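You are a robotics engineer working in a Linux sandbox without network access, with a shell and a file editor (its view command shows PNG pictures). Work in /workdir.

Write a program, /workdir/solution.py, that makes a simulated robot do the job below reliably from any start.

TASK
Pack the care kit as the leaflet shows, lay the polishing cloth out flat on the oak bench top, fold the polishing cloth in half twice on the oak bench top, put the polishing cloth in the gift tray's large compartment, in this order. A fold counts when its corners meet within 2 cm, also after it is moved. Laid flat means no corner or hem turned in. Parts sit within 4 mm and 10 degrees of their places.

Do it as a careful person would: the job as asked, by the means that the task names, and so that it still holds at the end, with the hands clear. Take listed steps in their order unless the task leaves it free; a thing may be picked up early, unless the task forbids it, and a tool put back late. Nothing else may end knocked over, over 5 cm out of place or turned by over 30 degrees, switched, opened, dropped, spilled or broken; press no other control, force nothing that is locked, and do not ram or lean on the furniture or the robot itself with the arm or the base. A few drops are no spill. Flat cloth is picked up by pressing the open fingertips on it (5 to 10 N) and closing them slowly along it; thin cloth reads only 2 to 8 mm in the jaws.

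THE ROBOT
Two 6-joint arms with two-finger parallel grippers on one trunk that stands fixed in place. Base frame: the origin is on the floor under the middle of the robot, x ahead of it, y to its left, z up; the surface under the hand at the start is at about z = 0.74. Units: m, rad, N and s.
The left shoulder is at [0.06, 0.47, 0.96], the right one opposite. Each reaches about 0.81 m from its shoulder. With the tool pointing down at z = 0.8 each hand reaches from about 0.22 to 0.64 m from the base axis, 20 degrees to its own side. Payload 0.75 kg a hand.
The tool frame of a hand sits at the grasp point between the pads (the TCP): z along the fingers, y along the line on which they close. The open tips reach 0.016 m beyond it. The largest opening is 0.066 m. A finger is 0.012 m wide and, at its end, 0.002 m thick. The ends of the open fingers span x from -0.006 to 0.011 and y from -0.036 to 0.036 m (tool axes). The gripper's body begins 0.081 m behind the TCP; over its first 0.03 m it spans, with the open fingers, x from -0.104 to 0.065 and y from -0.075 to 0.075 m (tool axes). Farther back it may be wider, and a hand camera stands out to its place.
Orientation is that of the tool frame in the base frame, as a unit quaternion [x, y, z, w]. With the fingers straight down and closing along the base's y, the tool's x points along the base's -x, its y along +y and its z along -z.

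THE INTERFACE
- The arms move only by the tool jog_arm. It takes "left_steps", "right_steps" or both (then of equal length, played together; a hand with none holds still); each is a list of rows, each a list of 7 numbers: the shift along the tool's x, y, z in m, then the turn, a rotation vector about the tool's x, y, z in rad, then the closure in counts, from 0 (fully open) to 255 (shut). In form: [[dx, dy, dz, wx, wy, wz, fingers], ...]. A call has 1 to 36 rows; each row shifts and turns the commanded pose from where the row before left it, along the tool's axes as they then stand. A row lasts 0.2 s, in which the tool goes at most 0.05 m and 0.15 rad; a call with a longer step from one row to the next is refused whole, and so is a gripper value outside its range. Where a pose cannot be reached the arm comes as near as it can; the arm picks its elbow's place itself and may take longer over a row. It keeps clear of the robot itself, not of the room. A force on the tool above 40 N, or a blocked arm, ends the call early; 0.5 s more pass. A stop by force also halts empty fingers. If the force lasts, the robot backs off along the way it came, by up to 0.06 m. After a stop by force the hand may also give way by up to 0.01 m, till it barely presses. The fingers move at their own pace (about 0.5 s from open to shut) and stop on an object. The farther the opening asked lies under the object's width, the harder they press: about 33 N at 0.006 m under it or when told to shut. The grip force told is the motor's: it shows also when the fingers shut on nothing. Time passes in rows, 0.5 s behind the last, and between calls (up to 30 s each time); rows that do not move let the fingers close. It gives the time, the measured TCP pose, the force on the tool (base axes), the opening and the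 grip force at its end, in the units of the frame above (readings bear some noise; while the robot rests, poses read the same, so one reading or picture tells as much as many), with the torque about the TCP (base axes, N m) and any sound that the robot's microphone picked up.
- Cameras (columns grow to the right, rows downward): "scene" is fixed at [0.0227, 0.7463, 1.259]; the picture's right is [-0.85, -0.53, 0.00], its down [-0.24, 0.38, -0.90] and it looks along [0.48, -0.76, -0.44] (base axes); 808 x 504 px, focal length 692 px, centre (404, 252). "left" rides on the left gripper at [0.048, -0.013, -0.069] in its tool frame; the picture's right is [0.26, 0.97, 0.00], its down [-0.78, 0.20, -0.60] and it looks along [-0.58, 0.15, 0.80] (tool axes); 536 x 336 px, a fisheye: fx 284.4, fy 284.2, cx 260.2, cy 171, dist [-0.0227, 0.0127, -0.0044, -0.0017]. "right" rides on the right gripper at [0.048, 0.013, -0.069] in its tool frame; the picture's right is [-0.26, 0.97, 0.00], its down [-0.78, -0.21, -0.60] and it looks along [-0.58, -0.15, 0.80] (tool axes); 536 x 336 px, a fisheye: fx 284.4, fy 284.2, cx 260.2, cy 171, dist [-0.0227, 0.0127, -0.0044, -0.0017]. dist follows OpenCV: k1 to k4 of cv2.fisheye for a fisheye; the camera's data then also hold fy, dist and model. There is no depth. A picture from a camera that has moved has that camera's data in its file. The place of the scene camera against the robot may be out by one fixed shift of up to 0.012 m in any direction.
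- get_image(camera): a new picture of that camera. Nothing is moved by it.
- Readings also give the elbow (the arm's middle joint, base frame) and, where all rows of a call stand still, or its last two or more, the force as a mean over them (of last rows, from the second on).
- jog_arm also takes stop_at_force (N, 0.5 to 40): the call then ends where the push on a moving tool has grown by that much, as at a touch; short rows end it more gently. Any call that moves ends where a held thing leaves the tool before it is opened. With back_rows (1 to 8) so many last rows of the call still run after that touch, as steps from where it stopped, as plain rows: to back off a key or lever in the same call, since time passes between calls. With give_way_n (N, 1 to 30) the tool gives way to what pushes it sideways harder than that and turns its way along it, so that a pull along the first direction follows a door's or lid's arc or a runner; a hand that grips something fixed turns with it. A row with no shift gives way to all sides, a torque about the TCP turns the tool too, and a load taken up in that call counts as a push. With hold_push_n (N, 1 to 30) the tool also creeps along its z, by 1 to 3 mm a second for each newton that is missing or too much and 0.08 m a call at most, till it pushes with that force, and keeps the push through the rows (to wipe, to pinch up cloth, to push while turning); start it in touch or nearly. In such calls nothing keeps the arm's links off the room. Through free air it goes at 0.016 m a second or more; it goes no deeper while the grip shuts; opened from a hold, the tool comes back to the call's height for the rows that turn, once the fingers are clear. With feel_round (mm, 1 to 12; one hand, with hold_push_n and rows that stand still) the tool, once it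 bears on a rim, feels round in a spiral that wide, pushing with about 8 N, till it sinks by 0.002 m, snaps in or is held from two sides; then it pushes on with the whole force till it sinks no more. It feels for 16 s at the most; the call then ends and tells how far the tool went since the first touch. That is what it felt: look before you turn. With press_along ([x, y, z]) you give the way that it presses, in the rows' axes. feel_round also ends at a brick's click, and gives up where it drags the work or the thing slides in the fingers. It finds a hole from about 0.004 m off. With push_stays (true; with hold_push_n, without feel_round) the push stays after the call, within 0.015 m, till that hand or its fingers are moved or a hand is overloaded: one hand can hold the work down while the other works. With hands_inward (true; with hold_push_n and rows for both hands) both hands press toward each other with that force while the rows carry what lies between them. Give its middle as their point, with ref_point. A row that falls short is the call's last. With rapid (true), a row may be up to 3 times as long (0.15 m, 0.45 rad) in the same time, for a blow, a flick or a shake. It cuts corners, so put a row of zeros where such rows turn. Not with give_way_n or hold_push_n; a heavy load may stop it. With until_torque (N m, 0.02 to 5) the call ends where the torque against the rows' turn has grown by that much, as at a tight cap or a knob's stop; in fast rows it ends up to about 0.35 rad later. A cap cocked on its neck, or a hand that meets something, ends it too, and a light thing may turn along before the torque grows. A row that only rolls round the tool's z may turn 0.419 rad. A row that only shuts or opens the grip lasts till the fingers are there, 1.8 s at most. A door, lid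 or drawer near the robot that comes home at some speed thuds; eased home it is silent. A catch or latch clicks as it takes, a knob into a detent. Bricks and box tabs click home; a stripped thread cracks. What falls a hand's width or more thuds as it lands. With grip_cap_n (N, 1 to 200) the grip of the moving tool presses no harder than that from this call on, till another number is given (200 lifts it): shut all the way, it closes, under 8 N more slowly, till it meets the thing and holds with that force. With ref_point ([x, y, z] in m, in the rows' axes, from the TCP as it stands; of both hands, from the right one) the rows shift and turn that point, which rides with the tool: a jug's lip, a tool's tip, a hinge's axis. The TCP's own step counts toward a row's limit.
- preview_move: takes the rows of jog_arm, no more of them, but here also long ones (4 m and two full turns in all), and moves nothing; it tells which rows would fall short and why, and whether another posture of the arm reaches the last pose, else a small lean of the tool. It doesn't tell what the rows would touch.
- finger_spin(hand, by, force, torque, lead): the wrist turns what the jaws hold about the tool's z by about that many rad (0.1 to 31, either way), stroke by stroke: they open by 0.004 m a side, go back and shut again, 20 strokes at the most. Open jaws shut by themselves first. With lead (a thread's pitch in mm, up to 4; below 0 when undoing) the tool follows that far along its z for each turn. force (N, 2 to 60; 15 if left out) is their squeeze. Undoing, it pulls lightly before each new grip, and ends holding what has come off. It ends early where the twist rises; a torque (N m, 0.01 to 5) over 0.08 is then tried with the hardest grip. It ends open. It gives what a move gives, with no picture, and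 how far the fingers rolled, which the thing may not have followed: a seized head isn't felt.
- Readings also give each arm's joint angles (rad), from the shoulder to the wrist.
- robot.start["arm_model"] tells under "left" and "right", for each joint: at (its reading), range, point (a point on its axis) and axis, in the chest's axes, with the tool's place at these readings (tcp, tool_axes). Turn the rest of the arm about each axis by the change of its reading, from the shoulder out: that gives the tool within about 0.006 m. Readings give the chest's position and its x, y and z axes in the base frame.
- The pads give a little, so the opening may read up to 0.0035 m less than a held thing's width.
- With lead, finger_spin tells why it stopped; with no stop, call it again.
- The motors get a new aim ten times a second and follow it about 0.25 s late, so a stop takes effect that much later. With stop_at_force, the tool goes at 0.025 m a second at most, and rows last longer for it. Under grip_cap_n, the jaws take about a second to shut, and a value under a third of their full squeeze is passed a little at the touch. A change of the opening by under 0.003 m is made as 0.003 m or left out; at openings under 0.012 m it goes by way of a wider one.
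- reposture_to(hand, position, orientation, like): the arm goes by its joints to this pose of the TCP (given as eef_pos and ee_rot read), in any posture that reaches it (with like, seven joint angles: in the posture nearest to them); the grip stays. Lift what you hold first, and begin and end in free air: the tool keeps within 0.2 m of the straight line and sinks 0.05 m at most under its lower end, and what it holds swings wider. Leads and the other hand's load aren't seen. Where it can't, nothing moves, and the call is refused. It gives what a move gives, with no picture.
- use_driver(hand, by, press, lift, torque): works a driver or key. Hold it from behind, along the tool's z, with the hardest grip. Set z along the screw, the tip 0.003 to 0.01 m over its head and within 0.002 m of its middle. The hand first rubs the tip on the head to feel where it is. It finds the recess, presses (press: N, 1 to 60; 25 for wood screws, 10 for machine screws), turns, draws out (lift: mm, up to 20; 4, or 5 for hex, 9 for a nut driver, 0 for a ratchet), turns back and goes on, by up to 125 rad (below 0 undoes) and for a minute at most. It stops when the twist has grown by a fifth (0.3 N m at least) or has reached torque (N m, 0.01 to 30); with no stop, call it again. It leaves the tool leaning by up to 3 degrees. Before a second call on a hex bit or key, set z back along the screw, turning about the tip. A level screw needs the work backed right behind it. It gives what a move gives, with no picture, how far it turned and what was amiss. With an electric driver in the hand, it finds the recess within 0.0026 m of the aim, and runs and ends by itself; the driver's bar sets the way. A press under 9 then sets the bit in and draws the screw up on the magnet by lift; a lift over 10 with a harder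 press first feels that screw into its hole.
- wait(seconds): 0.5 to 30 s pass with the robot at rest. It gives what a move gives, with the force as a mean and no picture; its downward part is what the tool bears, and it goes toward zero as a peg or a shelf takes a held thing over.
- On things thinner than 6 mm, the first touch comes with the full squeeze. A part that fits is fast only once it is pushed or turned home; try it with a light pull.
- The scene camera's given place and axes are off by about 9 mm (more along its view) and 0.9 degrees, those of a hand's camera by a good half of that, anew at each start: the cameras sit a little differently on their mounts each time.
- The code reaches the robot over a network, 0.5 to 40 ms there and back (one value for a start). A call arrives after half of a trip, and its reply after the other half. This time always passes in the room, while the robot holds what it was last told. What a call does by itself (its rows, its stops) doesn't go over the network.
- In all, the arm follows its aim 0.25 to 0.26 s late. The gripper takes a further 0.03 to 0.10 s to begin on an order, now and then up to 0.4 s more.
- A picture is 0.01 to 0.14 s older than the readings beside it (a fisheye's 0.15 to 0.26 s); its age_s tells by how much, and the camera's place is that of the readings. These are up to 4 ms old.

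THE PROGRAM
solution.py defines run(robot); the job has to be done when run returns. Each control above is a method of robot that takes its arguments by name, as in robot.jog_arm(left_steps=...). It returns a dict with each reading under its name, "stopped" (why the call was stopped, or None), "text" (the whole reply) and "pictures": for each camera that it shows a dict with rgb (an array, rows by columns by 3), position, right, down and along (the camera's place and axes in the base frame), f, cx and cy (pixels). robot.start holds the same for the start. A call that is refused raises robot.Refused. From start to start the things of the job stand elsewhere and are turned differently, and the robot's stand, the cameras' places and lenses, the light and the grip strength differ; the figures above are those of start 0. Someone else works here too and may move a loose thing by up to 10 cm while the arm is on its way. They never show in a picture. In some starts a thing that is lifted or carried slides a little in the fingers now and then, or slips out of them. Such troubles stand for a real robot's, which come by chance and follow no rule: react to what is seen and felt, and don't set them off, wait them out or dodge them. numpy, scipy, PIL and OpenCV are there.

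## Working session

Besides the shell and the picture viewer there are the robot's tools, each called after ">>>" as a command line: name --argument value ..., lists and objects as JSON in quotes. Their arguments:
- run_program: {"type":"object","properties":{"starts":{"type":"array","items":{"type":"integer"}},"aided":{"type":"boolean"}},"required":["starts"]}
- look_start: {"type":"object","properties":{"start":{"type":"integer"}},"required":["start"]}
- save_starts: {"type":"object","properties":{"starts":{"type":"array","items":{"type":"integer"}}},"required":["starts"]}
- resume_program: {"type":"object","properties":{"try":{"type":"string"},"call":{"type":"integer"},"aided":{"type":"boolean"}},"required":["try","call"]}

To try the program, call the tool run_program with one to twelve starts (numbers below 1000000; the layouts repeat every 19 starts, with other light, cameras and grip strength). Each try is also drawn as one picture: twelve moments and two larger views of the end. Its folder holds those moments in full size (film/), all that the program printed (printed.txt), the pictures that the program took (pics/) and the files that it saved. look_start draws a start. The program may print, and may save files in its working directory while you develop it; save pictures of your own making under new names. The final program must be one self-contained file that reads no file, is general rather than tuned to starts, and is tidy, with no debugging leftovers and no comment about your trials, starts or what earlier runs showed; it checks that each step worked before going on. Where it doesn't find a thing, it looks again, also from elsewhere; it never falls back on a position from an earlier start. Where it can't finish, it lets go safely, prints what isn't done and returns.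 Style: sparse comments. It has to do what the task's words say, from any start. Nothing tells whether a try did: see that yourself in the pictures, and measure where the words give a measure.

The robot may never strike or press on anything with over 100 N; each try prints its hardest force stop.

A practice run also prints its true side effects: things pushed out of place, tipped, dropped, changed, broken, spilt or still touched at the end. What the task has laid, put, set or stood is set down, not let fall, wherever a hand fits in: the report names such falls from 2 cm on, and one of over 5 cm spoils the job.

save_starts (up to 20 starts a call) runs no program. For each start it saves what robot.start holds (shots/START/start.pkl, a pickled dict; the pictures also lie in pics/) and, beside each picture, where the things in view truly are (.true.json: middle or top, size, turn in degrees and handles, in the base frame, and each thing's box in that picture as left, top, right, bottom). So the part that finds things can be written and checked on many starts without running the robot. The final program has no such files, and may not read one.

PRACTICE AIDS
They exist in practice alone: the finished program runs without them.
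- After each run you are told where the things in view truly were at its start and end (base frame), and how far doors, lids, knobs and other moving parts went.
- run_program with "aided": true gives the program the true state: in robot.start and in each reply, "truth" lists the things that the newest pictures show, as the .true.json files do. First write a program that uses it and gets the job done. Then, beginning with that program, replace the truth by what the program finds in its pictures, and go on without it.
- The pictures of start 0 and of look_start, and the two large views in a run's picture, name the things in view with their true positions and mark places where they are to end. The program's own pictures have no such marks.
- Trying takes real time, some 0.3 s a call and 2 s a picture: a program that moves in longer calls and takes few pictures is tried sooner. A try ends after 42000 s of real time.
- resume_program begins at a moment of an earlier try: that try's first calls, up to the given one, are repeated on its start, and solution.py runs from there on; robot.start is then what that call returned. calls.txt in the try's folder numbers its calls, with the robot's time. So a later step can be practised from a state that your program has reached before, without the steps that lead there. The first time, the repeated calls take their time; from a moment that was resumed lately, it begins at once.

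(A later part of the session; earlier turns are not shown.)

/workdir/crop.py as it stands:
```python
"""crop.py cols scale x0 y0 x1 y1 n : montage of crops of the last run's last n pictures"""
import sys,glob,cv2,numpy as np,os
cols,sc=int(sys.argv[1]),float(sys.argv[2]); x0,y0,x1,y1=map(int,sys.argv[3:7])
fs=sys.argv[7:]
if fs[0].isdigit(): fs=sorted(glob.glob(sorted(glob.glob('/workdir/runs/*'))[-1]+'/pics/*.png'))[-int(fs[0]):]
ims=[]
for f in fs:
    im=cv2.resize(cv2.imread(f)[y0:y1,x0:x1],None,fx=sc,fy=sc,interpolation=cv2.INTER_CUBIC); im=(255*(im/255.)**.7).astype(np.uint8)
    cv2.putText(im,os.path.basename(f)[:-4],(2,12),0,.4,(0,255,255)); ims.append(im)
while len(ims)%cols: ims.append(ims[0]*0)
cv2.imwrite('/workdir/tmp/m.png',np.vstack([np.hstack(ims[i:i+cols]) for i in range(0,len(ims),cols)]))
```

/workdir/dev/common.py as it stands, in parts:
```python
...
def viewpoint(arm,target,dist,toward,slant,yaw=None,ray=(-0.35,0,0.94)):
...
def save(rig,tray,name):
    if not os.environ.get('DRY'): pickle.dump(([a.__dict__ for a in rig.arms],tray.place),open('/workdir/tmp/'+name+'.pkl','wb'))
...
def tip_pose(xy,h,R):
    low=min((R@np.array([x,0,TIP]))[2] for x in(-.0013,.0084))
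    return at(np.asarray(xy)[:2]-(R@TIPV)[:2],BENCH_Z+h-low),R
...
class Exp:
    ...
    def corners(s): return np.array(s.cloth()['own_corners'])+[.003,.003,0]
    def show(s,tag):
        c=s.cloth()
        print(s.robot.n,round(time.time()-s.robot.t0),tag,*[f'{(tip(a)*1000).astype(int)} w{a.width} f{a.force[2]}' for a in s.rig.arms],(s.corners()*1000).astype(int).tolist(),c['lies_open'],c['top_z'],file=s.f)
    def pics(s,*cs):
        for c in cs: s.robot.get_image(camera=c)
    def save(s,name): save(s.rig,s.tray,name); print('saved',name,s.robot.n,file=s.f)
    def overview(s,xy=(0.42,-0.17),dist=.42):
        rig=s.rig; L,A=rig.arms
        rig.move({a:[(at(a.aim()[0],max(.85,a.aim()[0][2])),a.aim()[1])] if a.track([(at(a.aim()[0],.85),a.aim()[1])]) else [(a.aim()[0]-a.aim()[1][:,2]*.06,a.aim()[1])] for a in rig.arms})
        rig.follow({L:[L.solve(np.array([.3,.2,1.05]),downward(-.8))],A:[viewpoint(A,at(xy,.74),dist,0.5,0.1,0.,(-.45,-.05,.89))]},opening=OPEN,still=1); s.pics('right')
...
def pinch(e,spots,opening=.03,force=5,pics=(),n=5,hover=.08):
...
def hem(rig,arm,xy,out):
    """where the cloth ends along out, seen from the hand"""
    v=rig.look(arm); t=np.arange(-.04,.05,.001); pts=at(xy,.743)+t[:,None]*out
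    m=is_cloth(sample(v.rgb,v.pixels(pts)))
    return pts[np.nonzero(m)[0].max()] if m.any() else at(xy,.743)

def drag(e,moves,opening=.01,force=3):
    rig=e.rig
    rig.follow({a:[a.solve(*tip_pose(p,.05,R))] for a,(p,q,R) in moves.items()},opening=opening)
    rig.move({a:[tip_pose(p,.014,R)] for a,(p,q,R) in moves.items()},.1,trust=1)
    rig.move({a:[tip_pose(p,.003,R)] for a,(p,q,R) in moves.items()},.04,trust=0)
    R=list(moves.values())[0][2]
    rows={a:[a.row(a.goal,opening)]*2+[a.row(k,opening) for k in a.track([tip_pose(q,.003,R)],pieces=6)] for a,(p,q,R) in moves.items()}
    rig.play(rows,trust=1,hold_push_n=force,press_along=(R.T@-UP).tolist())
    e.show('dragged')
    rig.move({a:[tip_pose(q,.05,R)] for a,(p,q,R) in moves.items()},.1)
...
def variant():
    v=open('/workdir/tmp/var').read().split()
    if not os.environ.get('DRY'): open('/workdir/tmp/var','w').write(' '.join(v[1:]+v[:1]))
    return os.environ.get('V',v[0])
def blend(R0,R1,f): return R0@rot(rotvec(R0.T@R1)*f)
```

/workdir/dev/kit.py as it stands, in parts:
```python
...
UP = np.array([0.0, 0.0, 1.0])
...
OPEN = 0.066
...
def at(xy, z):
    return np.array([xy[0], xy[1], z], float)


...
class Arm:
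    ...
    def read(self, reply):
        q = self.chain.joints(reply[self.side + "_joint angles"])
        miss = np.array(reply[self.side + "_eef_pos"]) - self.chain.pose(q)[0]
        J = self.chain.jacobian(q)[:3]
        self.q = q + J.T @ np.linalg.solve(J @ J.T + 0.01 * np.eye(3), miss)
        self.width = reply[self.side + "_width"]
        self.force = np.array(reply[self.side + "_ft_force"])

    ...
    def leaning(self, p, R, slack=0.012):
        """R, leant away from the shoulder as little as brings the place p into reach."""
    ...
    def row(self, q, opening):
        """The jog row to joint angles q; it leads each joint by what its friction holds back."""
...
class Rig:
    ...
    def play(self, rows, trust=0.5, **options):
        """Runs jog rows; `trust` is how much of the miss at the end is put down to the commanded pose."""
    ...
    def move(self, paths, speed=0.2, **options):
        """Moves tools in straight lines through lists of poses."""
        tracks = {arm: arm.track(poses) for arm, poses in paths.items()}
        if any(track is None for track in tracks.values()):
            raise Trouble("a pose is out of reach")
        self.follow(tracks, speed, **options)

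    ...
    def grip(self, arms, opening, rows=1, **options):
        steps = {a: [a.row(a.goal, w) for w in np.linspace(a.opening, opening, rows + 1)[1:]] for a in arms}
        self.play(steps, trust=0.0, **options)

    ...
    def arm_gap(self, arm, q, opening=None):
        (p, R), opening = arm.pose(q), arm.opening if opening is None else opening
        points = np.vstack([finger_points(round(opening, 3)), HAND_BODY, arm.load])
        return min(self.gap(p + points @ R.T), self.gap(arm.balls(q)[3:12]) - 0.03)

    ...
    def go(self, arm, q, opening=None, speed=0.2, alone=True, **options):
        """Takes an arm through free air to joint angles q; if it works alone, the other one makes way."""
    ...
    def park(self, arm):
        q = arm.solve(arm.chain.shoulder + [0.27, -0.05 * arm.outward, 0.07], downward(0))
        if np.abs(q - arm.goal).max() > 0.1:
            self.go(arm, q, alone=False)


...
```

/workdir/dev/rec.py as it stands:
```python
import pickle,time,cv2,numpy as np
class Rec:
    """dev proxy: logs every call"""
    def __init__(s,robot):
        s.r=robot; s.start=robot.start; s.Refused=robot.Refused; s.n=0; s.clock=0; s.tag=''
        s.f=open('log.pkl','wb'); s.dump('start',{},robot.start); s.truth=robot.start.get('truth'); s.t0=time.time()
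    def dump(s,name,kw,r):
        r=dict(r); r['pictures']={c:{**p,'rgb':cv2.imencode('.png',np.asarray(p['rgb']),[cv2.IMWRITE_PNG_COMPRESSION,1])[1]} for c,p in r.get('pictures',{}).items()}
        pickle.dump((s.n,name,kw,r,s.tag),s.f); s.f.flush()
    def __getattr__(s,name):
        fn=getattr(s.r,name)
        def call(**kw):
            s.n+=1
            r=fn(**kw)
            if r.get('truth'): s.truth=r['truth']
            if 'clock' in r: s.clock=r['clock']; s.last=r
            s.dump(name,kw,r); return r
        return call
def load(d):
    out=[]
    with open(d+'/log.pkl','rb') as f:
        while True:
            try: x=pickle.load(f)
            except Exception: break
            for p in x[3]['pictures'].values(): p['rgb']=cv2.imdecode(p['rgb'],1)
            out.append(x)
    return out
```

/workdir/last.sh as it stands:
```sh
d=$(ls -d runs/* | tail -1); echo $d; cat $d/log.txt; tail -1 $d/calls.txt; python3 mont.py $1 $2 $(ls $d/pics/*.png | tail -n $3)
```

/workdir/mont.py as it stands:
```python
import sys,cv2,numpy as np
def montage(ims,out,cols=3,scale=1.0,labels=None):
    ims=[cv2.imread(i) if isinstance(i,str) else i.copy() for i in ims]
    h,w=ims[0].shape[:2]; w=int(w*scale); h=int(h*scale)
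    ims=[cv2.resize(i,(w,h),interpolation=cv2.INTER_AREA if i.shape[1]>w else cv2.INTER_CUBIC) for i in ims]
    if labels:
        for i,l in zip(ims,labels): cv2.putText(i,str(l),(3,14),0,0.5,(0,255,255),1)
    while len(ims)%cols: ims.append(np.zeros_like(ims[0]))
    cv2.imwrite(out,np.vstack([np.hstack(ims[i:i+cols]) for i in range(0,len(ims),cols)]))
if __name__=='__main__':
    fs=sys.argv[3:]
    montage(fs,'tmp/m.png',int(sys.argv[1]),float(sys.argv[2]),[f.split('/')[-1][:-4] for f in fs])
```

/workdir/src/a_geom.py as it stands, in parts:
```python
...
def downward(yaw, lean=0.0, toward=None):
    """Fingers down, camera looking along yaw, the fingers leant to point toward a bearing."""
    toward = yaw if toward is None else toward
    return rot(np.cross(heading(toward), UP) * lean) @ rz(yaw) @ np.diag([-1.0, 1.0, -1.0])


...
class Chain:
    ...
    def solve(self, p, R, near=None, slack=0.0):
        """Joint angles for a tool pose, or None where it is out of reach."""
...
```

View /workdir/tmp/m.png

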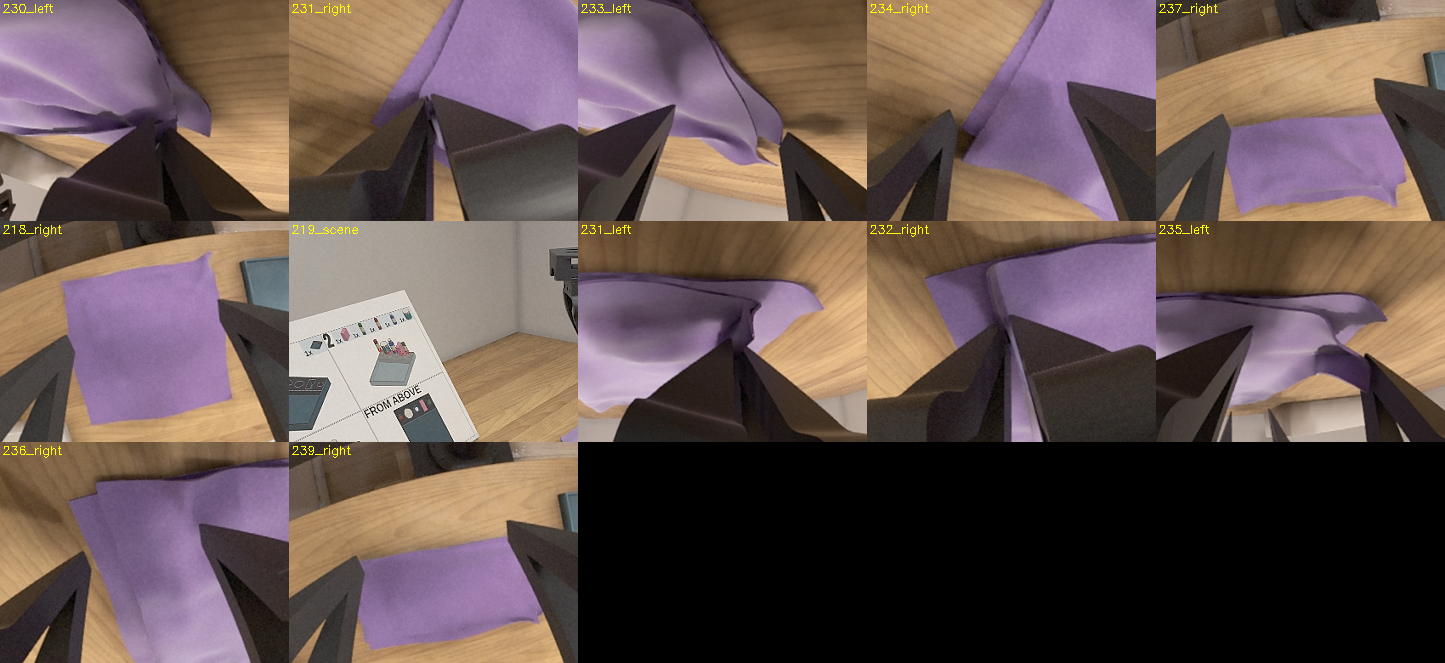

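```bash
cd /workdir && python3 - <<'E'
s=open('dev/common.py').read()
s=s.replace("def drag(e,moves,opening=.01,force=3):","def drag(e,moves,opening=.01,force=3,h=.003):").replace("tip_pose(p,.003,R)","tip_pose(p,h,R)").replace("tip_pose(q,.003,R)","tip_pose(q,h,R)").replace("tip_pose(p,.014,R)] for a,(p,q,R)","tip_pose(p,h+.011,R)] for a,(p,q,R)")
open('dev/common.py','w').write(s)
E
cat > solution.py <<'E'
import sys; sys.path[:0]=['/workdir/dev']
from common import *
@guarded
def run(robot):
    e=Exp(robot,'fold1C'); rig=e.rig; L,A=rig.arms
    for t,b,s in((1,2,1),(0,3,-1)):
        C=e.corners(); p=C[t]+[-.04,s*.035,0]
        drag(e,{A:(p,p+C[b]-C[t],downward(0.5))},force=1.5,h=.006); e.show('lifted')
    e.overview((.41,-.21),.34); e.show('fixed'); e.save('fixed')
    C=e.corners(); g=(C[0]+C[3])/2+[-.055,-.012,0]; R0=downward(0); R1=downward(0,.5,math.pi/2)
    pinch(e,{A:(g,R0)},.044,n=7,pics=('right',)); e.show('pinched')
    def pose(xy,h,f): return tip_pose(xy,h,blend(R0,R1,f))
    t=(C[1]+C[2])/2+[-.055,.025,0]
    rig.move({A:[pose(g+(t-g)*f,h,f) for f,h in((.08,.04),(.3,.09),(.5,.105))]},.1); e.show('up')
    C=e.corners(); t=(C[1]+C[2])/2+[-.055,.025,0]
    rig.move({A:[pose(g+(t-g)*f,h,f) for f,h in((.7,.09),(.9,.05),(1,.022))]},.1,trust=1); e.pics('right'); e.show('over')
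    rig.grip([A],.04,3); e.pics('right')
    e.overview((.41,-.28),.28); e.show('fold2'); e.save('fold2')
E
python3 dev/dry.py 025_start0
```

```text
dry time 35
```

>>> resume_program --try "025_start0" --call 197 --aided true

```text
start 0: the program ran to its end; ended at 339 s after 28 calls; force stops 0; side effects: care basket was pushed out of place; picture: runs/026_start0/film.png
truly, at the start (base frame, m): silver dip jar middle [0.445, 0.251, 0.772], turned 136.0 degrees; gem wash bottle middle [0.594, 0.18, 0.755], turned -173.0 degrees; rouge stick middle [0.316, 0.266, 0.78], turned 77.0 degrees; polish stick middle [0.387, 0.24, 0.78], turned 2.0 degrees; buffing block middle [0.367, 0.295, 0.771], turned 167.0 degrees; polishing cloth middle [0.572, -0.428, 0.759], its own corners [[0.676, -0.353, 0.781], [0.496, -0.334, 0.745], [0.464, -0.491, 0.745], [0.646, -0.5, 0.747]], 40% lying open; oak bench top top [0.645, 0.085, 0.74], turned -90.0 degrees; gift tray's large compartment top [0.396, 0.085, 0.745], turned -90.0 degrees; care goods board middle [0.44, 0.265, 0.744], turned -90.0 degrees; gift tray middle [0.43, 0.085, 0.753], turned -90.0 degrees; care kit leaflet middle [0.77, 0.198, 0.873], turned -87.0 degrees
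truly, at the end (base frame, m): silver dip jar middle [0.445, 0.251, 0.772], turned 136.0 degrees; gem wash bottle middle [0.594, 0.18, 0.755], turned -173.0 degrees; rouge stick middle [0.316, 0.266, 0.78], turned 77.0 degrees; polish stick middle [0.387, 0.24, 0.78], turned 2.0 degrees; buffing block middle [0.367, 0.295, 0.771], turned 167.0 degrees; polishing cloth middle [0.419, -0.265, 0.746], its own corners [[0.493, -0.334, 0.751], [0.479, -0.33, 0.743], [0.493, -0.324, 0.741], [0.48, -0.323, 0.753]], 27% lying open; oak bench top top [0.645, 0.085, 0.74], turned -90.0 degrees; gift tray's large compartment top [0.396, 0.085, 0.745], turned -90.0 degrees; small basket middle [0.601, -0.513, 0.77], turned -91.0 degrees; care goods board middle [0.44, 0.265, 0.744], turned -90.0 degrees; gift tray middle [0.43, 0.085, 0.753], turned -90.0 degrees
```

```bash
cd /workdir && sh last.sh 3 0.8 6
```

```text
runs/026_start0
5 11 dragged [ 296  203 1037] w0.066 f3.0 [ 441 -323  744] w0.0105 f6.8 [[496, -86, 757], [481, -357, 743], [495, -351, 741], [481, -78, 751]] 0.51 0.758
6 14 lifted [ 296  203 1037] w0.066 f3.0 [ 438 -324  786] w0.0105 f-7.8 [[496, -86, 757], [481, -357, 743], [496, -351, 741], [481, -78, 751]] 0.52 0.758
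10 25 dragged [ 296  203 1037] w0.066 f2.8 [ 447 -113  743] w0.0107 f0.8 [[488, -77, 755], [483, -350, 743], [497, -344, 741], [473, -69, 751]] 0.52 0.757
11 28 lifted [ 296  203 1037] w0.066 f2.9 [ 435 -112  780] w0.0105 f-6.9 [[479, -73, 754], [484, -348, 743], [498, -340, 741], [463, -67, 751]] 0.53 0.757
14 31 fixed [ 296  204 1037] w0.066 f3.2 [ 387 -228  977] w0.066 f0.7 [[479, -73, 754], [484, -348, 743], [498, -340, 741], [463, -67, 751]] 0.53 0.757
saved fixed 14
  pinch right t 3.4 dz 0.0006 w 0.0085 g 32.8 f [-11.7 -13.2   9.9]
20 46 pinched [ 296  204 1037] w0.066 f3.3 [417 -84 743] w0.0085 f9.9 [[456, -57, 781], [481, -327, 743], [495, -321, 741], [452, -53, 746]] 0.5 0.781
21 54 up [ 296  204 1037] w0.066 f3.5 [ 423 -198  841] w0.0072 f-3.1 [[475, -218, 874], [481, -327, 743], [495, -321, 741], [457, -169, 848]] 0.32 0.874
23 60 over [ 296  204 1037] w0.066 f2.9 [ 432 -294  763] w0.0074 f4.6 [[484, -319, 792], [481, -327, 743], [496, -321, 741], [458, -276, 793]] 0.27 0.796
28 69 fold2 [ 296  204 1038] w0.066 f-6.1 [ 393 -295  917] w0.066 f-1.3 [[496, -331, 751], [482, -327, 743], [496, -321, 741], [483, -320, 753]] 0.27 0.767
saved fold2 28
225 339.0 s get_image
```

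View /workdir/tmp/m.png

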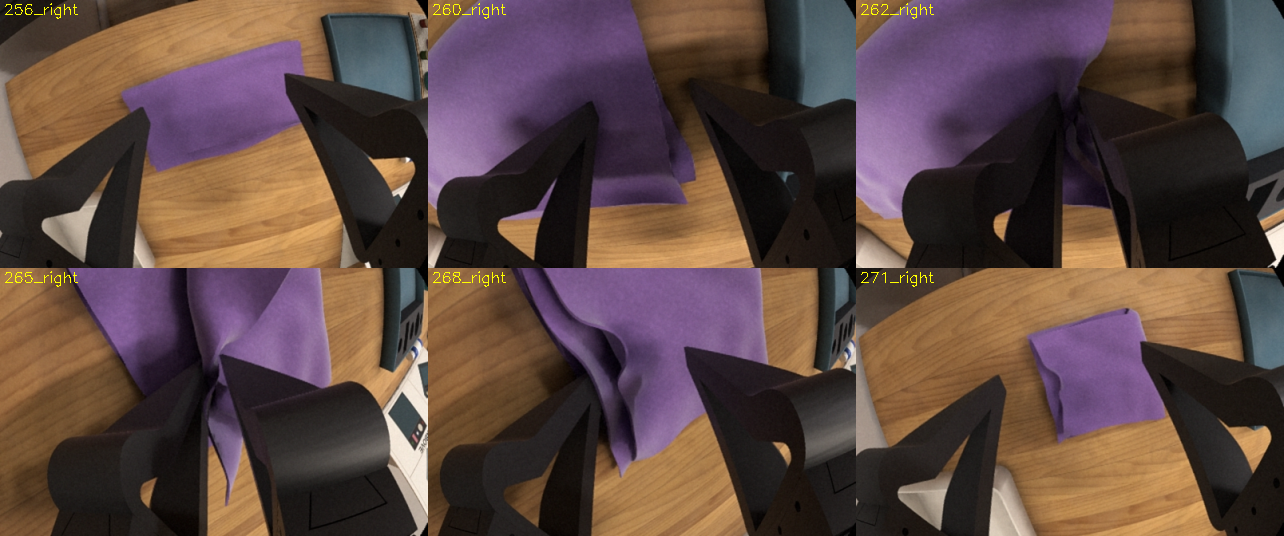

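```bash
cd /workdir
cat > solution.py <<'E'
import sys; sys.path[:0]=['/workdir/dev']
from common import *
@guarded
def run(robot):
    e=Exp(robot,'fold2'); rig=e.rig; L,A=rig.arms
    g=hem(rig,A,np.array([.42,-.2,0]),np.array([0,1.,0])); print(g,file=e.f); g=g+[0,-.008,0]; R0=downward(0)
    pinch(e,{A:(g,R0)},.044,n=7,pics=('right',)); e.show('pinched')
    t=np.array([.396,.135,0]); R1=A.leaning(at(t,.76),R0)
    def pose(xy,h,f): return tip_pose(xy,h,A.leaning(at(xy,.756+h),blend(R0,R1,f)))
    rig.move({A:[pose(g+(t-g)*f,h,f) for f,h in((.1,.04),(.35,.065),(.6,.065))]},.1); e.show('up'); e.pics('scene')
    rig.move({A:[pose(g+(t-g)*f,h,f) for f,h in((.85,.05),(1,.014))]},.1,trust=1); e.pics('scene'); e.show('over'); print(rig.arm_gap(A,A.goal),file=e.f)
    rig.grip([A],.04,3); e.pics('right')
    rig.move({A:[pose(t,.1,1)]})
    rig.go(A,viewpoint(A,at((.39,.07),.74),.3,1.2,0.2,1.2,(-.45,-.05,.89)),OPEN,still=1); e.pics('right'); e.show('in')
E
sed -i 's/    g=hem/    rig.park(L); g=hem/' solution.py; python3 dev/dry.py 026_start0
```

```text
dry time 21
```

>>> resume_program --try "026_start0" --call 225 --aided true

```text
start 0: the program ran to its end; ended at 367 s after 18 calls; force stops 0; side effects: care basket was pushed out of place; picture: runs/027_start0/film.png
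truly, at the start (base frame, m): silver dip jar middle [0.445, 0.251, 0.772], turned 136.0 degrees; gem wash bottle middle [0.594, 0.18, 0.755], turned -173.0 degrees; rouge stick middle [0.316, 0.266, 0.78], turned 77.0 degrees; polish stick middle [0.387, 0.24, 0.78], turned 2.0 degrees; buffing block middle [0.367, 0.295, 0.771], turned 167.0 degrees; polishing cloth middle [0.572, -0.428, 0.759], its own corners [[0.676, -0.353, 0.781], [0.496, -0.334, 0.745], [0.464, -0.491, 0.745], [0.646, -0.5, 0.747]], 40% lying open; oak bench top top [0.645, 0.085, 0.74], turned -90.0 degrees; gift tray's large compartment top [0.396, 0.085, 0.745], turned -90.0 degrees; care goods board middle [0.44, 0.265, 0.744], turned -90.0 degrees; gift tray middle [0.43, 0.085, 0.753], turned -90.0 degrees; care kit leaflet middle [0.77, 0.198, 0.873], turned -87.0 degrees
truly, at the end (base frame, m): silver dip jar middle [0.445, 0.251, 0.772], turned 136.0 degrees; gem wash bottle middle [0.594, 0.18, 0.755], turned -173.0 degrees; rouge stick middle [0.316, 0.266, 0.78], turned 77.0 degrees; polish stick middle [0.387, 0.24, 0.78], turned 2.0 degrees; buffing block middle [0.367, 0.295, 0.771], turned 167.0 degrees; polishing cloth middle [0.405, 0.076, 0.75], its own corners [[0.483, 0.013, 0.754], [0.471, 0.014, 0.748], [0.483, 0.017, 0.746], [0.474, 0.04, 0.75]], 28% lying open; oak bench top top [0.645, 0.085, 0.74], turned -90.0 degrees; gift tray's large compartment top [0.395, 0.085, 0.745], turned -90.0 degrees; gift tray middle [0.43, 0.085, 0.753], turned -90.0 degrees; care goods board middle [0.44, 0.265, 0.744], turned -90.0 degrees
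```

```bash
cd /workdir && sh last.sh 3 0.8 6
```

```text
runs/027_start0
[ 0.42  -0.203  0.743]
  pinch right t 8.4 dz -0.0001 w 0.0062 g 11.0 f [ 0.3  0.7 11.3]
9 53 pinched [ 328  413 1011] w0.066 f4.7 [ 421 -210  744] w0.0062 f11.3 [[493, -325, 749], [479, -320, 743], [493, -314, 741], [481, -307, 751]] 0.25 0.767
10 69 up [ 328  413 1011] w0.066 f4.5 [406  -7 803] w0.0029 f3.2 [[492, -99, 745], [479, -98, 743], [492, -92, 741], [480, -79, 748]] 0.21 0.824
13 82 over [ 328  413 1011] w0.066 f3.5 [401 134 759] w0.0029 f8.9 [[486, 19, 754], [472, 19, 748], [485, 20, 746], [477, 47, 750]] 0.24 0.792
0.008339093312555227
18 96 in [ 328  413 1011] w0.066 f4.8 [352 -10 918] w0.066 f1.2 [[486, 16, 754], [474, 17, 748], [486, 20, 746], [477, 43, 750]] 0.28 0.77
243 366.8 s get_image
```

View /workdir/tmp/m.png

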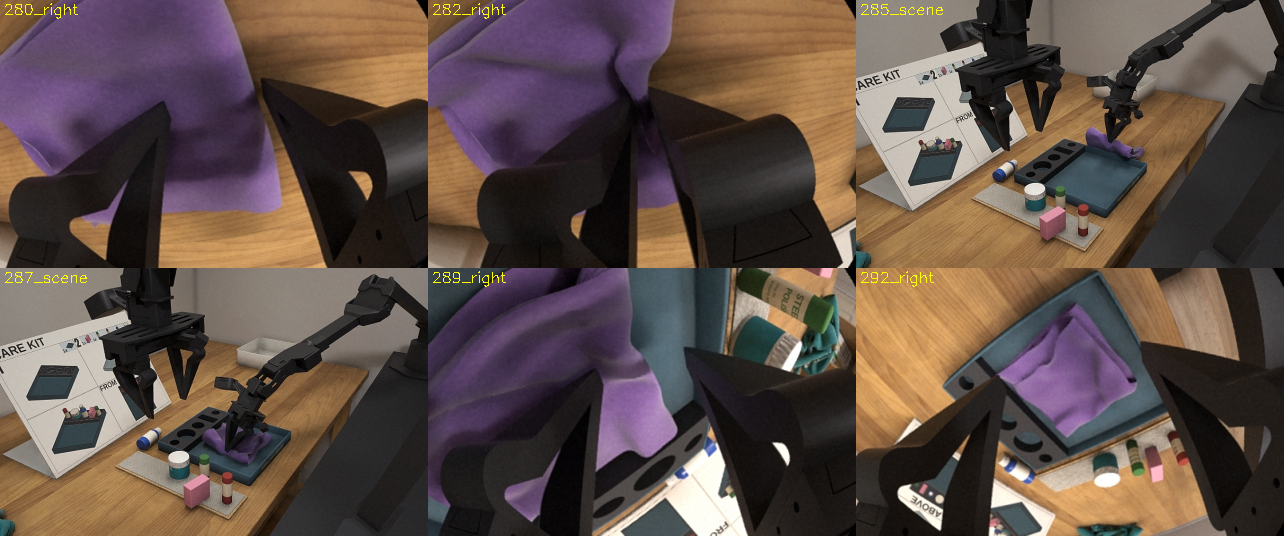

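```bash
cd /workdir && cat > solution.py <<'E'
import sys; sys.path[:0]=['/workdir/dev']
from common import *
@guarded
def run(robot):
    e=Exp(robot,'fold2'); rig=e.rig; L,A=rig.arms; v=variant(); print(v,file=e.f)
    rig.park(L); g=np.array([.428,-.268,0]); R0=downward({'A':0,'B':math.pi/2}[v]); op=.06
    pinch(e,{A:(g,R0)},op,n=8); e.pics('right'); e.show('pinched')
    t=np.array([.396,.07,0]); R1=A.leaning(at(t,.76),R0)
    def pose(xy,h,f): return tip_pose(xy,h,A.leaning(at(xy,.756+h),blend(R0,R1,f)))
    rig.move({A:[pose(g+(t-g)*f,h,f) for f,h in((0,.09),(.6,.09))]},.1); e.show('up'); e.pics('scene')
    rig.move({A:[pose(g+(t-g)*f,h,f) for f,h in((1,.09),(1,.012))]},.1,trust=1); e.pics('scene'); e.show('over'); print(rig.arm_gap(A,A.goal),file=e.f)
    rig.grip([A],.05,4); e.pics('right')
    rig.move({A:[pose(t,.1,1)]})
    rig.go(A,viewpoint(A,at((.39,.07),.74),.3,1.2,0.2,1.2,(-.45,-.05,.89)),OPEN,still=1); e.pics('right'); e.show('in')
E
echo A B > tmp/var; for v in A B; do V=$v python3 dev/dry.py 026_start0; done
```

```text
dry time 23
dry time 23
```

>>> resume_program --try "026_start0" --call 225 --aided true

```text
start 0: the program ran to its end; ended at 363 s after 16 calls; force stops 0; side effects: care basket was pushed out of place; picture: runs/028_start0/film.png
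truly, at the start (base frame, m): silver dip jar middle [0.445, 0.251, 0.772], turned 136.0 degrees; gem wash bottle middle [0.594, 0.18, 0.755], turned -173.0 degrees; rouge stick middle [0.316, 0.266, 0.78], turned 77.0 degrees; polish stick middle [0.387, 0.24, 0.78], turned 2.0 degrees; buffing block middle [0.367, 0.295, 0.771], turned 167.0 degrees; polishing cloth middle [0.572, -0.428, 0.759], its own corners [[0.676, -0.353, 0.781], [0.496, -0.334, 0.745], [0.464, -0.491, 0.745], [0.646, -0.5, 0.747]], 40% lying open; oak bench top top [0.645, 0.085, 0.74], turned -90.0 degrees; gift tray's large compartment top [0.396, 0.085, 0.745], turned -90.0 degrees; care goods board middle [0.44, 0.265, 0.744], turned -90.0 degrees; gift tray middle [0.43, 0.085, 0.753], turned -90.0 degrees; care kit leaflet middle [0.77, 0.198, 0.873], turned -87.0 degrees
truly, at the end (base frame, m): silver dip jar middle [0.445, 0.251, 0.772], turned 136.0 degrees; gem wash bottle middle [0.594, 0.18, 0.755], turned -173.0 degrees; rouge stick middle [0.316, 0.266, 0.78], turned 77.0 degrees; polish stick middle [0.387, 0.24, 0.78], turned 2.0 degrees; buffing block middle [0.367, 0.295, 0.771], turned 167.0 degrees; polishing cloth middle [0.399, 0.037, 0.757], its own corners [[0.467, 0.003, 0.75], [0.454, 0.027, 0.747], [0.452, -0.064, 0.741], [0.453, 0.007, 0.756]], 25% lying open; oak bench top top [0.645, 0.085, 0.74], turned -90.0 degrees; gift tray's large compartment top [0.395, 0.085, 0.745], turned -90.0 degrees; gift tray middle [0.43, 0.085, 0.753], turned -90.0 degrees; care goods board middle [0.44, 0.265, 0.744], turned -90.0 degrees
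```

>>> resume_program --try "026_start0" --call 225 --aided true

```text
start 0: the program ran to its end; ended at 369 s after 16 calls; force stops 0; side effects: care basket was pushed out of place; picture: runs/029_start0/film.png
truly, at the start (base frame, m): silver dip jar middle [0.445, 0.251, 0.772], turned 136.0 degrees; gem wash bottle middle [0.594, 0.18, 0.755], turned -173.0 degrees; rouge stick middle [0.316, 0.266, 0.78], turned 77.0 degrees; polish stick middle [0.387, 0.24, 0.78], turned 2.0 degrees; buffing block middle [0.367, 0.295, 0.771], turned 167.0 degrees; polishing cloth middle [0.572, -0.428, 0.759], its own corners [[0.676, -0.353, 0.781], [0.496, -0.334, 0.745], [0.464, -0.491, 0.745], [0.646, -0.5, 0.747]], 40% lying open; oak bench top top [0.645, 0.085, 0.74], turned -90.0 degrees; gift tray's large compartment top [0.396, 0.085, 0.745], turned -90.0 degrees; care goods board middle [0.44, 0.265, 0.744], turned -90.0 degrees; gift tray middle [0.43, 0.085, 0.753], turned -90.0 degrees; care kit leaflet middle [0.77, 0.198, 0.873], turned -87.0 degrees
truly, at the end (base frame, m): silver dip jar middle [0.445, 0.251, 0.772], turned 136.0 degrees; gem wash bottle middle [0.594, 0.18, 0.755], turned -173.0 degrees; rouge stick middle [0.316, 0.266, 0.78], turned 77.0 degrees; polish stick middle [0.387, 0.24, 0.78], turned 2.0 degrees; buffing block middle [0.367, 0.295, 0.771], turned 167.0 degrees; polishing cloth middle [0.404, 0.074, 0.759], its own corners [[0.465, 0.004, 0.749], [0.45, 0.012, 0.747], [0.406, 0.026, 0.746], [0.446, 0.011, 0.759]], 20% lying open; oak bench top top [0.645, 0.085, 0.74], turned -90.0 degrees; gift tray's large compartment top [0.395, 0.085, 0.745], turned -90.0 degrees; gift tray middle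 [0.43, 0.085, 0.753], turned -90.0 degrees; care goods board middle [0.44, 0.265, 0.744], turned -90.0 degrees
```

```bash
cd /workdir && for d in $(ls -d runs/* | tail -2); do cat $d/log.txt | sed 's/\[ 328[^f]*f[^ ]*//'; done; sed -i "s/im=cv2.resize(cv2.imread(f)\[y0:y1,x0:x1\]/im=cv2.imread(f); im=im[150:,200:] if 'scene' in f else im; im=cv2.resize(im[y0:y1,x0:x1]/" crop.py; python3 crop.py 5 0.95 110 0 410 260 $(for d in $(ls -d runs/* | tail -2); do ls $d/pics/*.png | tail -5; done)
```

```text
A
  pinch right t 3.5 dz -0.0002 w 0.0038 g 32.6 f [-9.4 -6.9  9. ]
7 23 pinched  [ 426 -269  745] w0.0038 f9.0 [[495, -316, 742], [482, -313, 743], [494, -320, 741], [482, -308, 749]] 0.22 0.78
8 35 up  [412 -68 829] w0.0038 f1.2 [[480, -107, 799], [468, -89, 790], [456, -174, 741], [454, -113, 818]] 0.2 0.859
11 47 over  [396  68 755] w0.0036 f7.1 [[469, 39, 748], [453, 37, 748], [450, -56, 741], [451, 27, 761]] 0.24 0.799
0.006715728005746606
16 62 in  [351 -11 913] w0.0657 f0.0 [[470, 6, 750], [457, 30, 747], [455, -61, 741], [456, 10, 756]] 0.25 0.784
B
  pinch right t 8.9 dz -0.0004 w 0.0085 g 4.8 f [-6.2 -4.1  9.2]
7 45 pinched  [ 427 -268  744] w0.0085 f9.2 [[480, -330, 747], [470, -325, 743], [483, -319, 741], [458, -313, 759]] 0.23 0.774
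8 58 up  [412 -69 828] w0.0081 f-0.2 [[436, -132, 782], [432, -122, 781], [424, -112, 758], [440, -118, 804]] 0.13 0.853
11 71 over  [398  69 755] w0.0081 f6.4 [[452, 9, 759], [444, 19, 753], [409, 28, 746], [421, 24, 775]] 0.16 0.798
0.006823516827848879
16 86 in  [352 -12 915] w0.066 f1.6 [[468, 7, 749], [453, 15, 747], [409, 28, 746], [449, 13, 759]] 0.2 0.797
```

View /workdir/tmp/m.png

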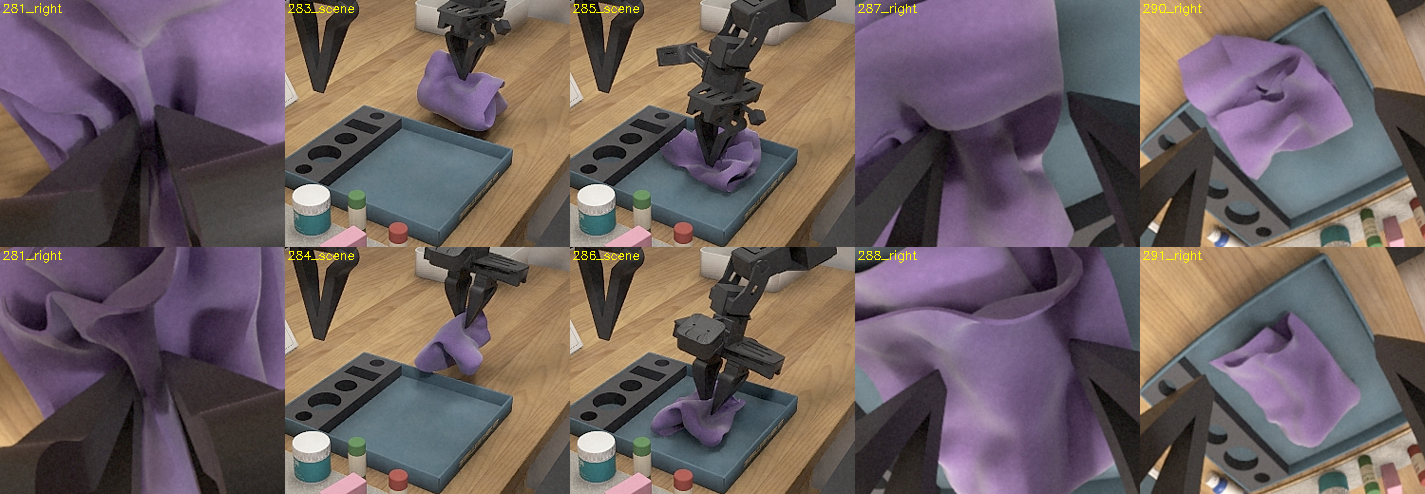

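```bash
cd /workdir && cat > solution.py <<'E'
import sys; sys.path[:0]=['/workdir/dev']
from common import *
@guarded
def run(robot):
    e=Exp(robot,'fold2'); rig=e.rig; L,A=rig.arms; v=variant(); print(v,file=e.f)
    rig.park(L); g=np.array([.42,-.203,0]); Y=np.array([0,1.,0])
    th,op,s0,s1,s2={'A':(0,.03,.012,.012,-.003),'B':(.35,.035,.014,.009,-.007),'C':(.65,.04,.014,-.008,-.012)}[v]
    R0=downward(0,th,-math.pi/2)
    def low(s,h,w): p,_=tip_pose(g+Y*s,h,R0); return p-R0[:,1]*w/2,R0
    rig.go(A,A.solve(*low(s0,.05,op)),op); rig.move({A:[low(s0,.014,op)]},.1,trust=1); rig.move({A:[low(s0,.001,op)]},.04,trust=0)
    rows=[A.row(A.solve(*low(s,.001,w),A.goal),w) for s,w in [(s0,op)]*2+list(np.linspace((s0,op),(s1,op),4))+list(np.linspace((s1,op),(s2,0),8))+[(s2,0)]*2]
    rig.play({A:rows},trust=0,hold_push_n=3,press_along=(R0.T@-UP).tolist())
    e.pics('right'); e.show('pinched')
    t=np.array([.396,.135,0]); R1=A.leaning(at(t,.76),downward(0))
    def pose(xy,h,f): return tip_pose(xy,h,A.leaning(at(xy,.756+h),blend(R0,R1,f)))
    rig.move({A:[pose(g+(t-g)*f,h,f) for f,h in((.1,.04),(.35,.065),(.6,.065))]},.1); e.show('up'); e.pics('scene')
    rig.move({A:[pose(g+(t-g)*f,h,f) for f,h in((.85,.05),(1,.014))]},.1,trust=1); e.pics('scene'); e.show('over')
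    rig.grip([A],.03,3); e.pics('right')
    rig.move({A:[pose(t,.1,1)]})
    rig.go(A,viewpoint(A,at((.39,.07),.74),.3,1.2,0.2,1.2,(-.45,-.05,.89)),OPEN,still=1); e.pics('right'); e.show('in')
E
echo A B C > tmp/var; for v in A B C; do V=$v python3 dev/dry.py 026_start0; done
```

```text
dry time 21
dry time 22
dry time 22
```

>>> resume_program --try "026_start0" --call 225 --aided true

```text
start 0: the program ran to its end; ended at 348 s after 6 calls; force stops 0; side effects: care basket was pushed out of place; care cloth is still touched; picture: runs/030_start0/film.png
truly, at the start (base frame, m): silver dip jar middle [0.445, 0.251, 0.772], turned 136.0 degrees; gem wash bottle middle [0.594, 0.18, 0.755], turned -173.0 degrees; rouge stick middle [0.316, 0.266, 0.78], turned 77.0 degrees; polish stick middle [0.387, 0.24, 0.78], turned 2.0 degrees; buffing block middle [0.367, 0.295, 0.771], turned 167.0 degrees; polishing cloth middle [0.572, -0.428, 0.759], its own corners [[0.676, -0.353, 0.781], [0.496, -0.334, 0.745], [0.464, -0.491, 0.745], [0.646, -0.5, 0.747]], 40% lying open; oak bench top top [0.645, 0.085, 0.74], turned -90.0 degrees; gift tray's large compartment top [0.396, 0.085, 0.745], turned -90.0 degrees; care goods board middle [0.44, 0.265, 0.744], turned -90.0 degrees; gift tray middle [0.43, 0.085, 0.753], turned -90.0 degrees; care kit leaflet middle [0.77, 0.198, 0.873], turned -87.0 degrees
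truly, at the end (base frame, m): silver dip jar middle [0.445, 0.251, 0.772], turned 136.0 degrees; gem wash bottle middle [0.594, 0.18, 0.755], turned -173.0 degrees; rouge stick middle [0.316, 0.266, 0.78], turned 77.0 degrees; polish stick middle [0.387, 0.24, 0.78], turned 2.0 degrees; buffing block middle [0.367, 0.295, 0.771], turned 167.0 degrees; polishing cloth middle [0.419, -0.258, 0.746], its own corners [[0.489, -0.33, 0.75], [0.475, -0.326, 0.743], [0.489, -0.32, 0.741], [0.476, -0.319, 0.753]], 27% lying open; oak bench top top [0.645, 0.085, 0.74], turned -90.0 degrees; gift tray's large compartment top [0.396, 0.085, 0.745], turned -90.0 degrees; gift tray middle [0.43, 0.085, 0.753], turned -90.0 degrees; care goods board middle [0.44, 0.265, 0.744], turned -90.0 degrees; small basket middle [0.601, -0.513, 0.77], turned -91.0 degrees
EXC Stopped('stopped in row 10 (right hand): the held thing left the tool; the commanded pose is now the measured one') [('run', 12), ('play', 526)]
```

>>> resume_program --try "026_start0" --call 225 --aided true

```text
start 0: the program ran to its end; ended at 362 s after 16 calls; force stops 0; side effects: care basket was pushed out of place; picture: runs/031_start0/film.png
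truly, at the start (base frame, m): silver dip jar middle [0.445, 0.251, 0.772], turned 136.0 degrees; gem wash bottle middle [0.594, 0.18, 0.755], turned -173.0 degrees; rouge stick middle [0.316, 0.266, 0.78], turned 77.0 degrees; polish stick middle [0.387, 0.24, 0.78], turned 2.0 degrees; buffing block middle [0.367, 0.295, 0.771], turned 167.0 degrees; polishing cloth middle [0.572, -0.428, 0.759], its own corners [[0.676, -0.353, 0.781], [0.496, -0.334, 0.745], [0.464, -0.491, 0.745], [0.646, -0.5, 0.747]], 40% lying open; oak bench top top [0.645, 0.085, 0.74], turned -90.0 degrees; gift tray's large compartment top [0.396, 0.085, 0.745], turned -90.0 degrees; care goods board middle [0.44, 0.265, 0.744], turned -90.0 degrees; gift tray middle [0.43, 0.085, 0.753], turned -90.0 degrees; care kit leaflet middle [0.77, 0.198, 0.873], turned -87.0 degrees
truly, at the end (base frame, m): silver dip jar middle [0.445, 0.251, 0.772], turned 136.0 degrees; gem wash bottle middle [0.594, 0.18, 0.755], turned -173.0 degrees; rouge stick middle [0.316, 0.266, 0.78], turned 77.0 degrees; polish stick middle [0.387, 0.24, 0.78], turned 2.0 degrees; buffing block middle [0.367, 0.295, 0.771], turned 167.0 degrees; polishing cloth middle [0.403, 0.075, 0.75], its own corners [[0.483, 0.016, 0.755], [0.471, 0.016, 0.748], [0.483, 0.02, 0.746], [0.471, 0.027, 0.757]], 27% lying open; oak bench top top [0.645, 0.085, 0.74], turned -90.0 degrees; gift tray's large compartment top [0.395, 0.085, 0.745], turned -90.0 degrees; gift tray middle [0.43, 0.085, 0.753], turned -90.0 degrees; care goods board middle [0.44, 0.265, 0.744], turned -90.0 degrees
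```

>>> resume_program --try "026_start0" --call 225 --aided true

```text
start 0: the program ran to its end; ended at 362 s after 16 calls; force stops 0; side effects: care basket was pushed out of place; picture: runs/032_start0/film.png
truly, at the start (base frame, m): silver dip jar middle [0.445, 0.251, 0.772], turned 136.0 degrees; gem wash bottle middle [0.594, 0.18, 0.755], turned -173.0 degrees; rouge stick middle [0.316, 0.266, 0.78], turned 77.0 degrees; polish stick middle [0.387, 0.24, 0.78], turned 2.0 degrees; buffing block middle [0.367, 0.295, 0.771], turned 167.0 degrees; polishing cloth middle [0.572, -0.428, 0.759], its own corners [[0.676, -0.353, 0.781], [0.496, -0.334, 0.745], [0.464, -0.491, 0.745], [0.646, -0.5, 0.747]], 40% lying open; oak bench top top [0.645, 0.085, 0.74], turned -90.0 degrees; gift tray's large compartment top [0.396, 0.085, 0.745], turned -90.0 degrees; care goods board middle [0.44, 0.265, 0.744], turned -90.0 degrees; gift tray middle [0.43, 0.085, 0.753], turned -90.0 degrees; care kit leaflet middle [0.77, 0.198, 0.873], turned -87.0 degrees
truly, at the end (base frame, m): silver dip jar middle [0.445, 0.251, 0.772], turned 136.0 degrees; gem wash bottle middle [0.594, 0.18, 0.755], turned -173.0 degrees; rouge stick middle [0.316, 0.266, 0.78], turned 77.0 degrees; polish stick middle [0.387, 0.24, 0.78], turned 2.0 degrees; buffing block middle [0.367, 0.295, 0.771], turned 167.0 degrees; polishing cloth middle [0.408, 0.092, 0.751], its own corners [[0.483, 0.031, 0.749], [0.474, 0.034, 0.748], [0.483, 0.038, 0.746], [0.476, 0.043, 0.755]], 26% lying open; oak bench top top [0.645, 0.085, 0.74], turned -90.0 degrees; gift tray's large compartment top [0.395, 0.085, 0.745], turned -90.0 degrees; gift tray middle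 [0.43, 0.085, 0.753], turned -90.0 degrees; care goods board middle [0.44, 0.265, 0.744], turned -90.0 degrees
```

```bash
cd /workdir && for d in $(ls -d runs/* | tail -3); do cat $d/log.txt | sed 's/\[ 328[^f]*f[^ ]*//'; done; python3 crop.py 5 0.8 110 0 410 260 $(for d in $(ls -d runs/* | tail -3); do ls $d/pics/*.png | tail -5; done)
```

```text
A
B
7 15 pinched  [ 421 -204  744] w0.007 f9.2 [[495, -329, 748], [482, -327, 743], [495, -321, 741], [483, -315, 751]] 0.27 0.768
8 26 up  [405  -3 806] w0.0032 f2.7 [[499, -89, 743], [486, -90, 743], [499, -82, 741], [484, -80, 749]] 0.21 0.829
11 43 over  [400 135 758] w0.0031 f8.9 [[484, 20, 755], [471, 22, 748], [483, 24, 746], [472, 33, 758]] 0.24 0.793
16 58 in  [350 -11 914] w0.0657 f-3.4 [[486, 19, 755], [474, 19, 748], [486, 23, 746], [474, 30, 757]] 0.27 0.769
C
7 16 pinched  [ 419 -214  746] w0.0044 f11.3 [[495, -330, 751], [482, -327, 743], [496, -321, 741], [482, -318, 753]] 0.26 0.768
8 26 up  [405  -3 806] w0.0032 f1.9 [[498, -80, 741], [484, -81, 742], [497, -74, 741], [483, -73, 749]] 0.19 0.832
11 41 over  [399 133 756] w0.0031 f7.0 [[486, 32, 751], [474, 36, 748], [486, 37, 746], [477, 45, 756]] 0.22 0.795
16 60 in  [352  -9 918] w0.0658 f0.9 [[486, 34, 749], [477, 37, 748], [486, 41, 746], [479, 46, 755]] 0.26 0.771
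```

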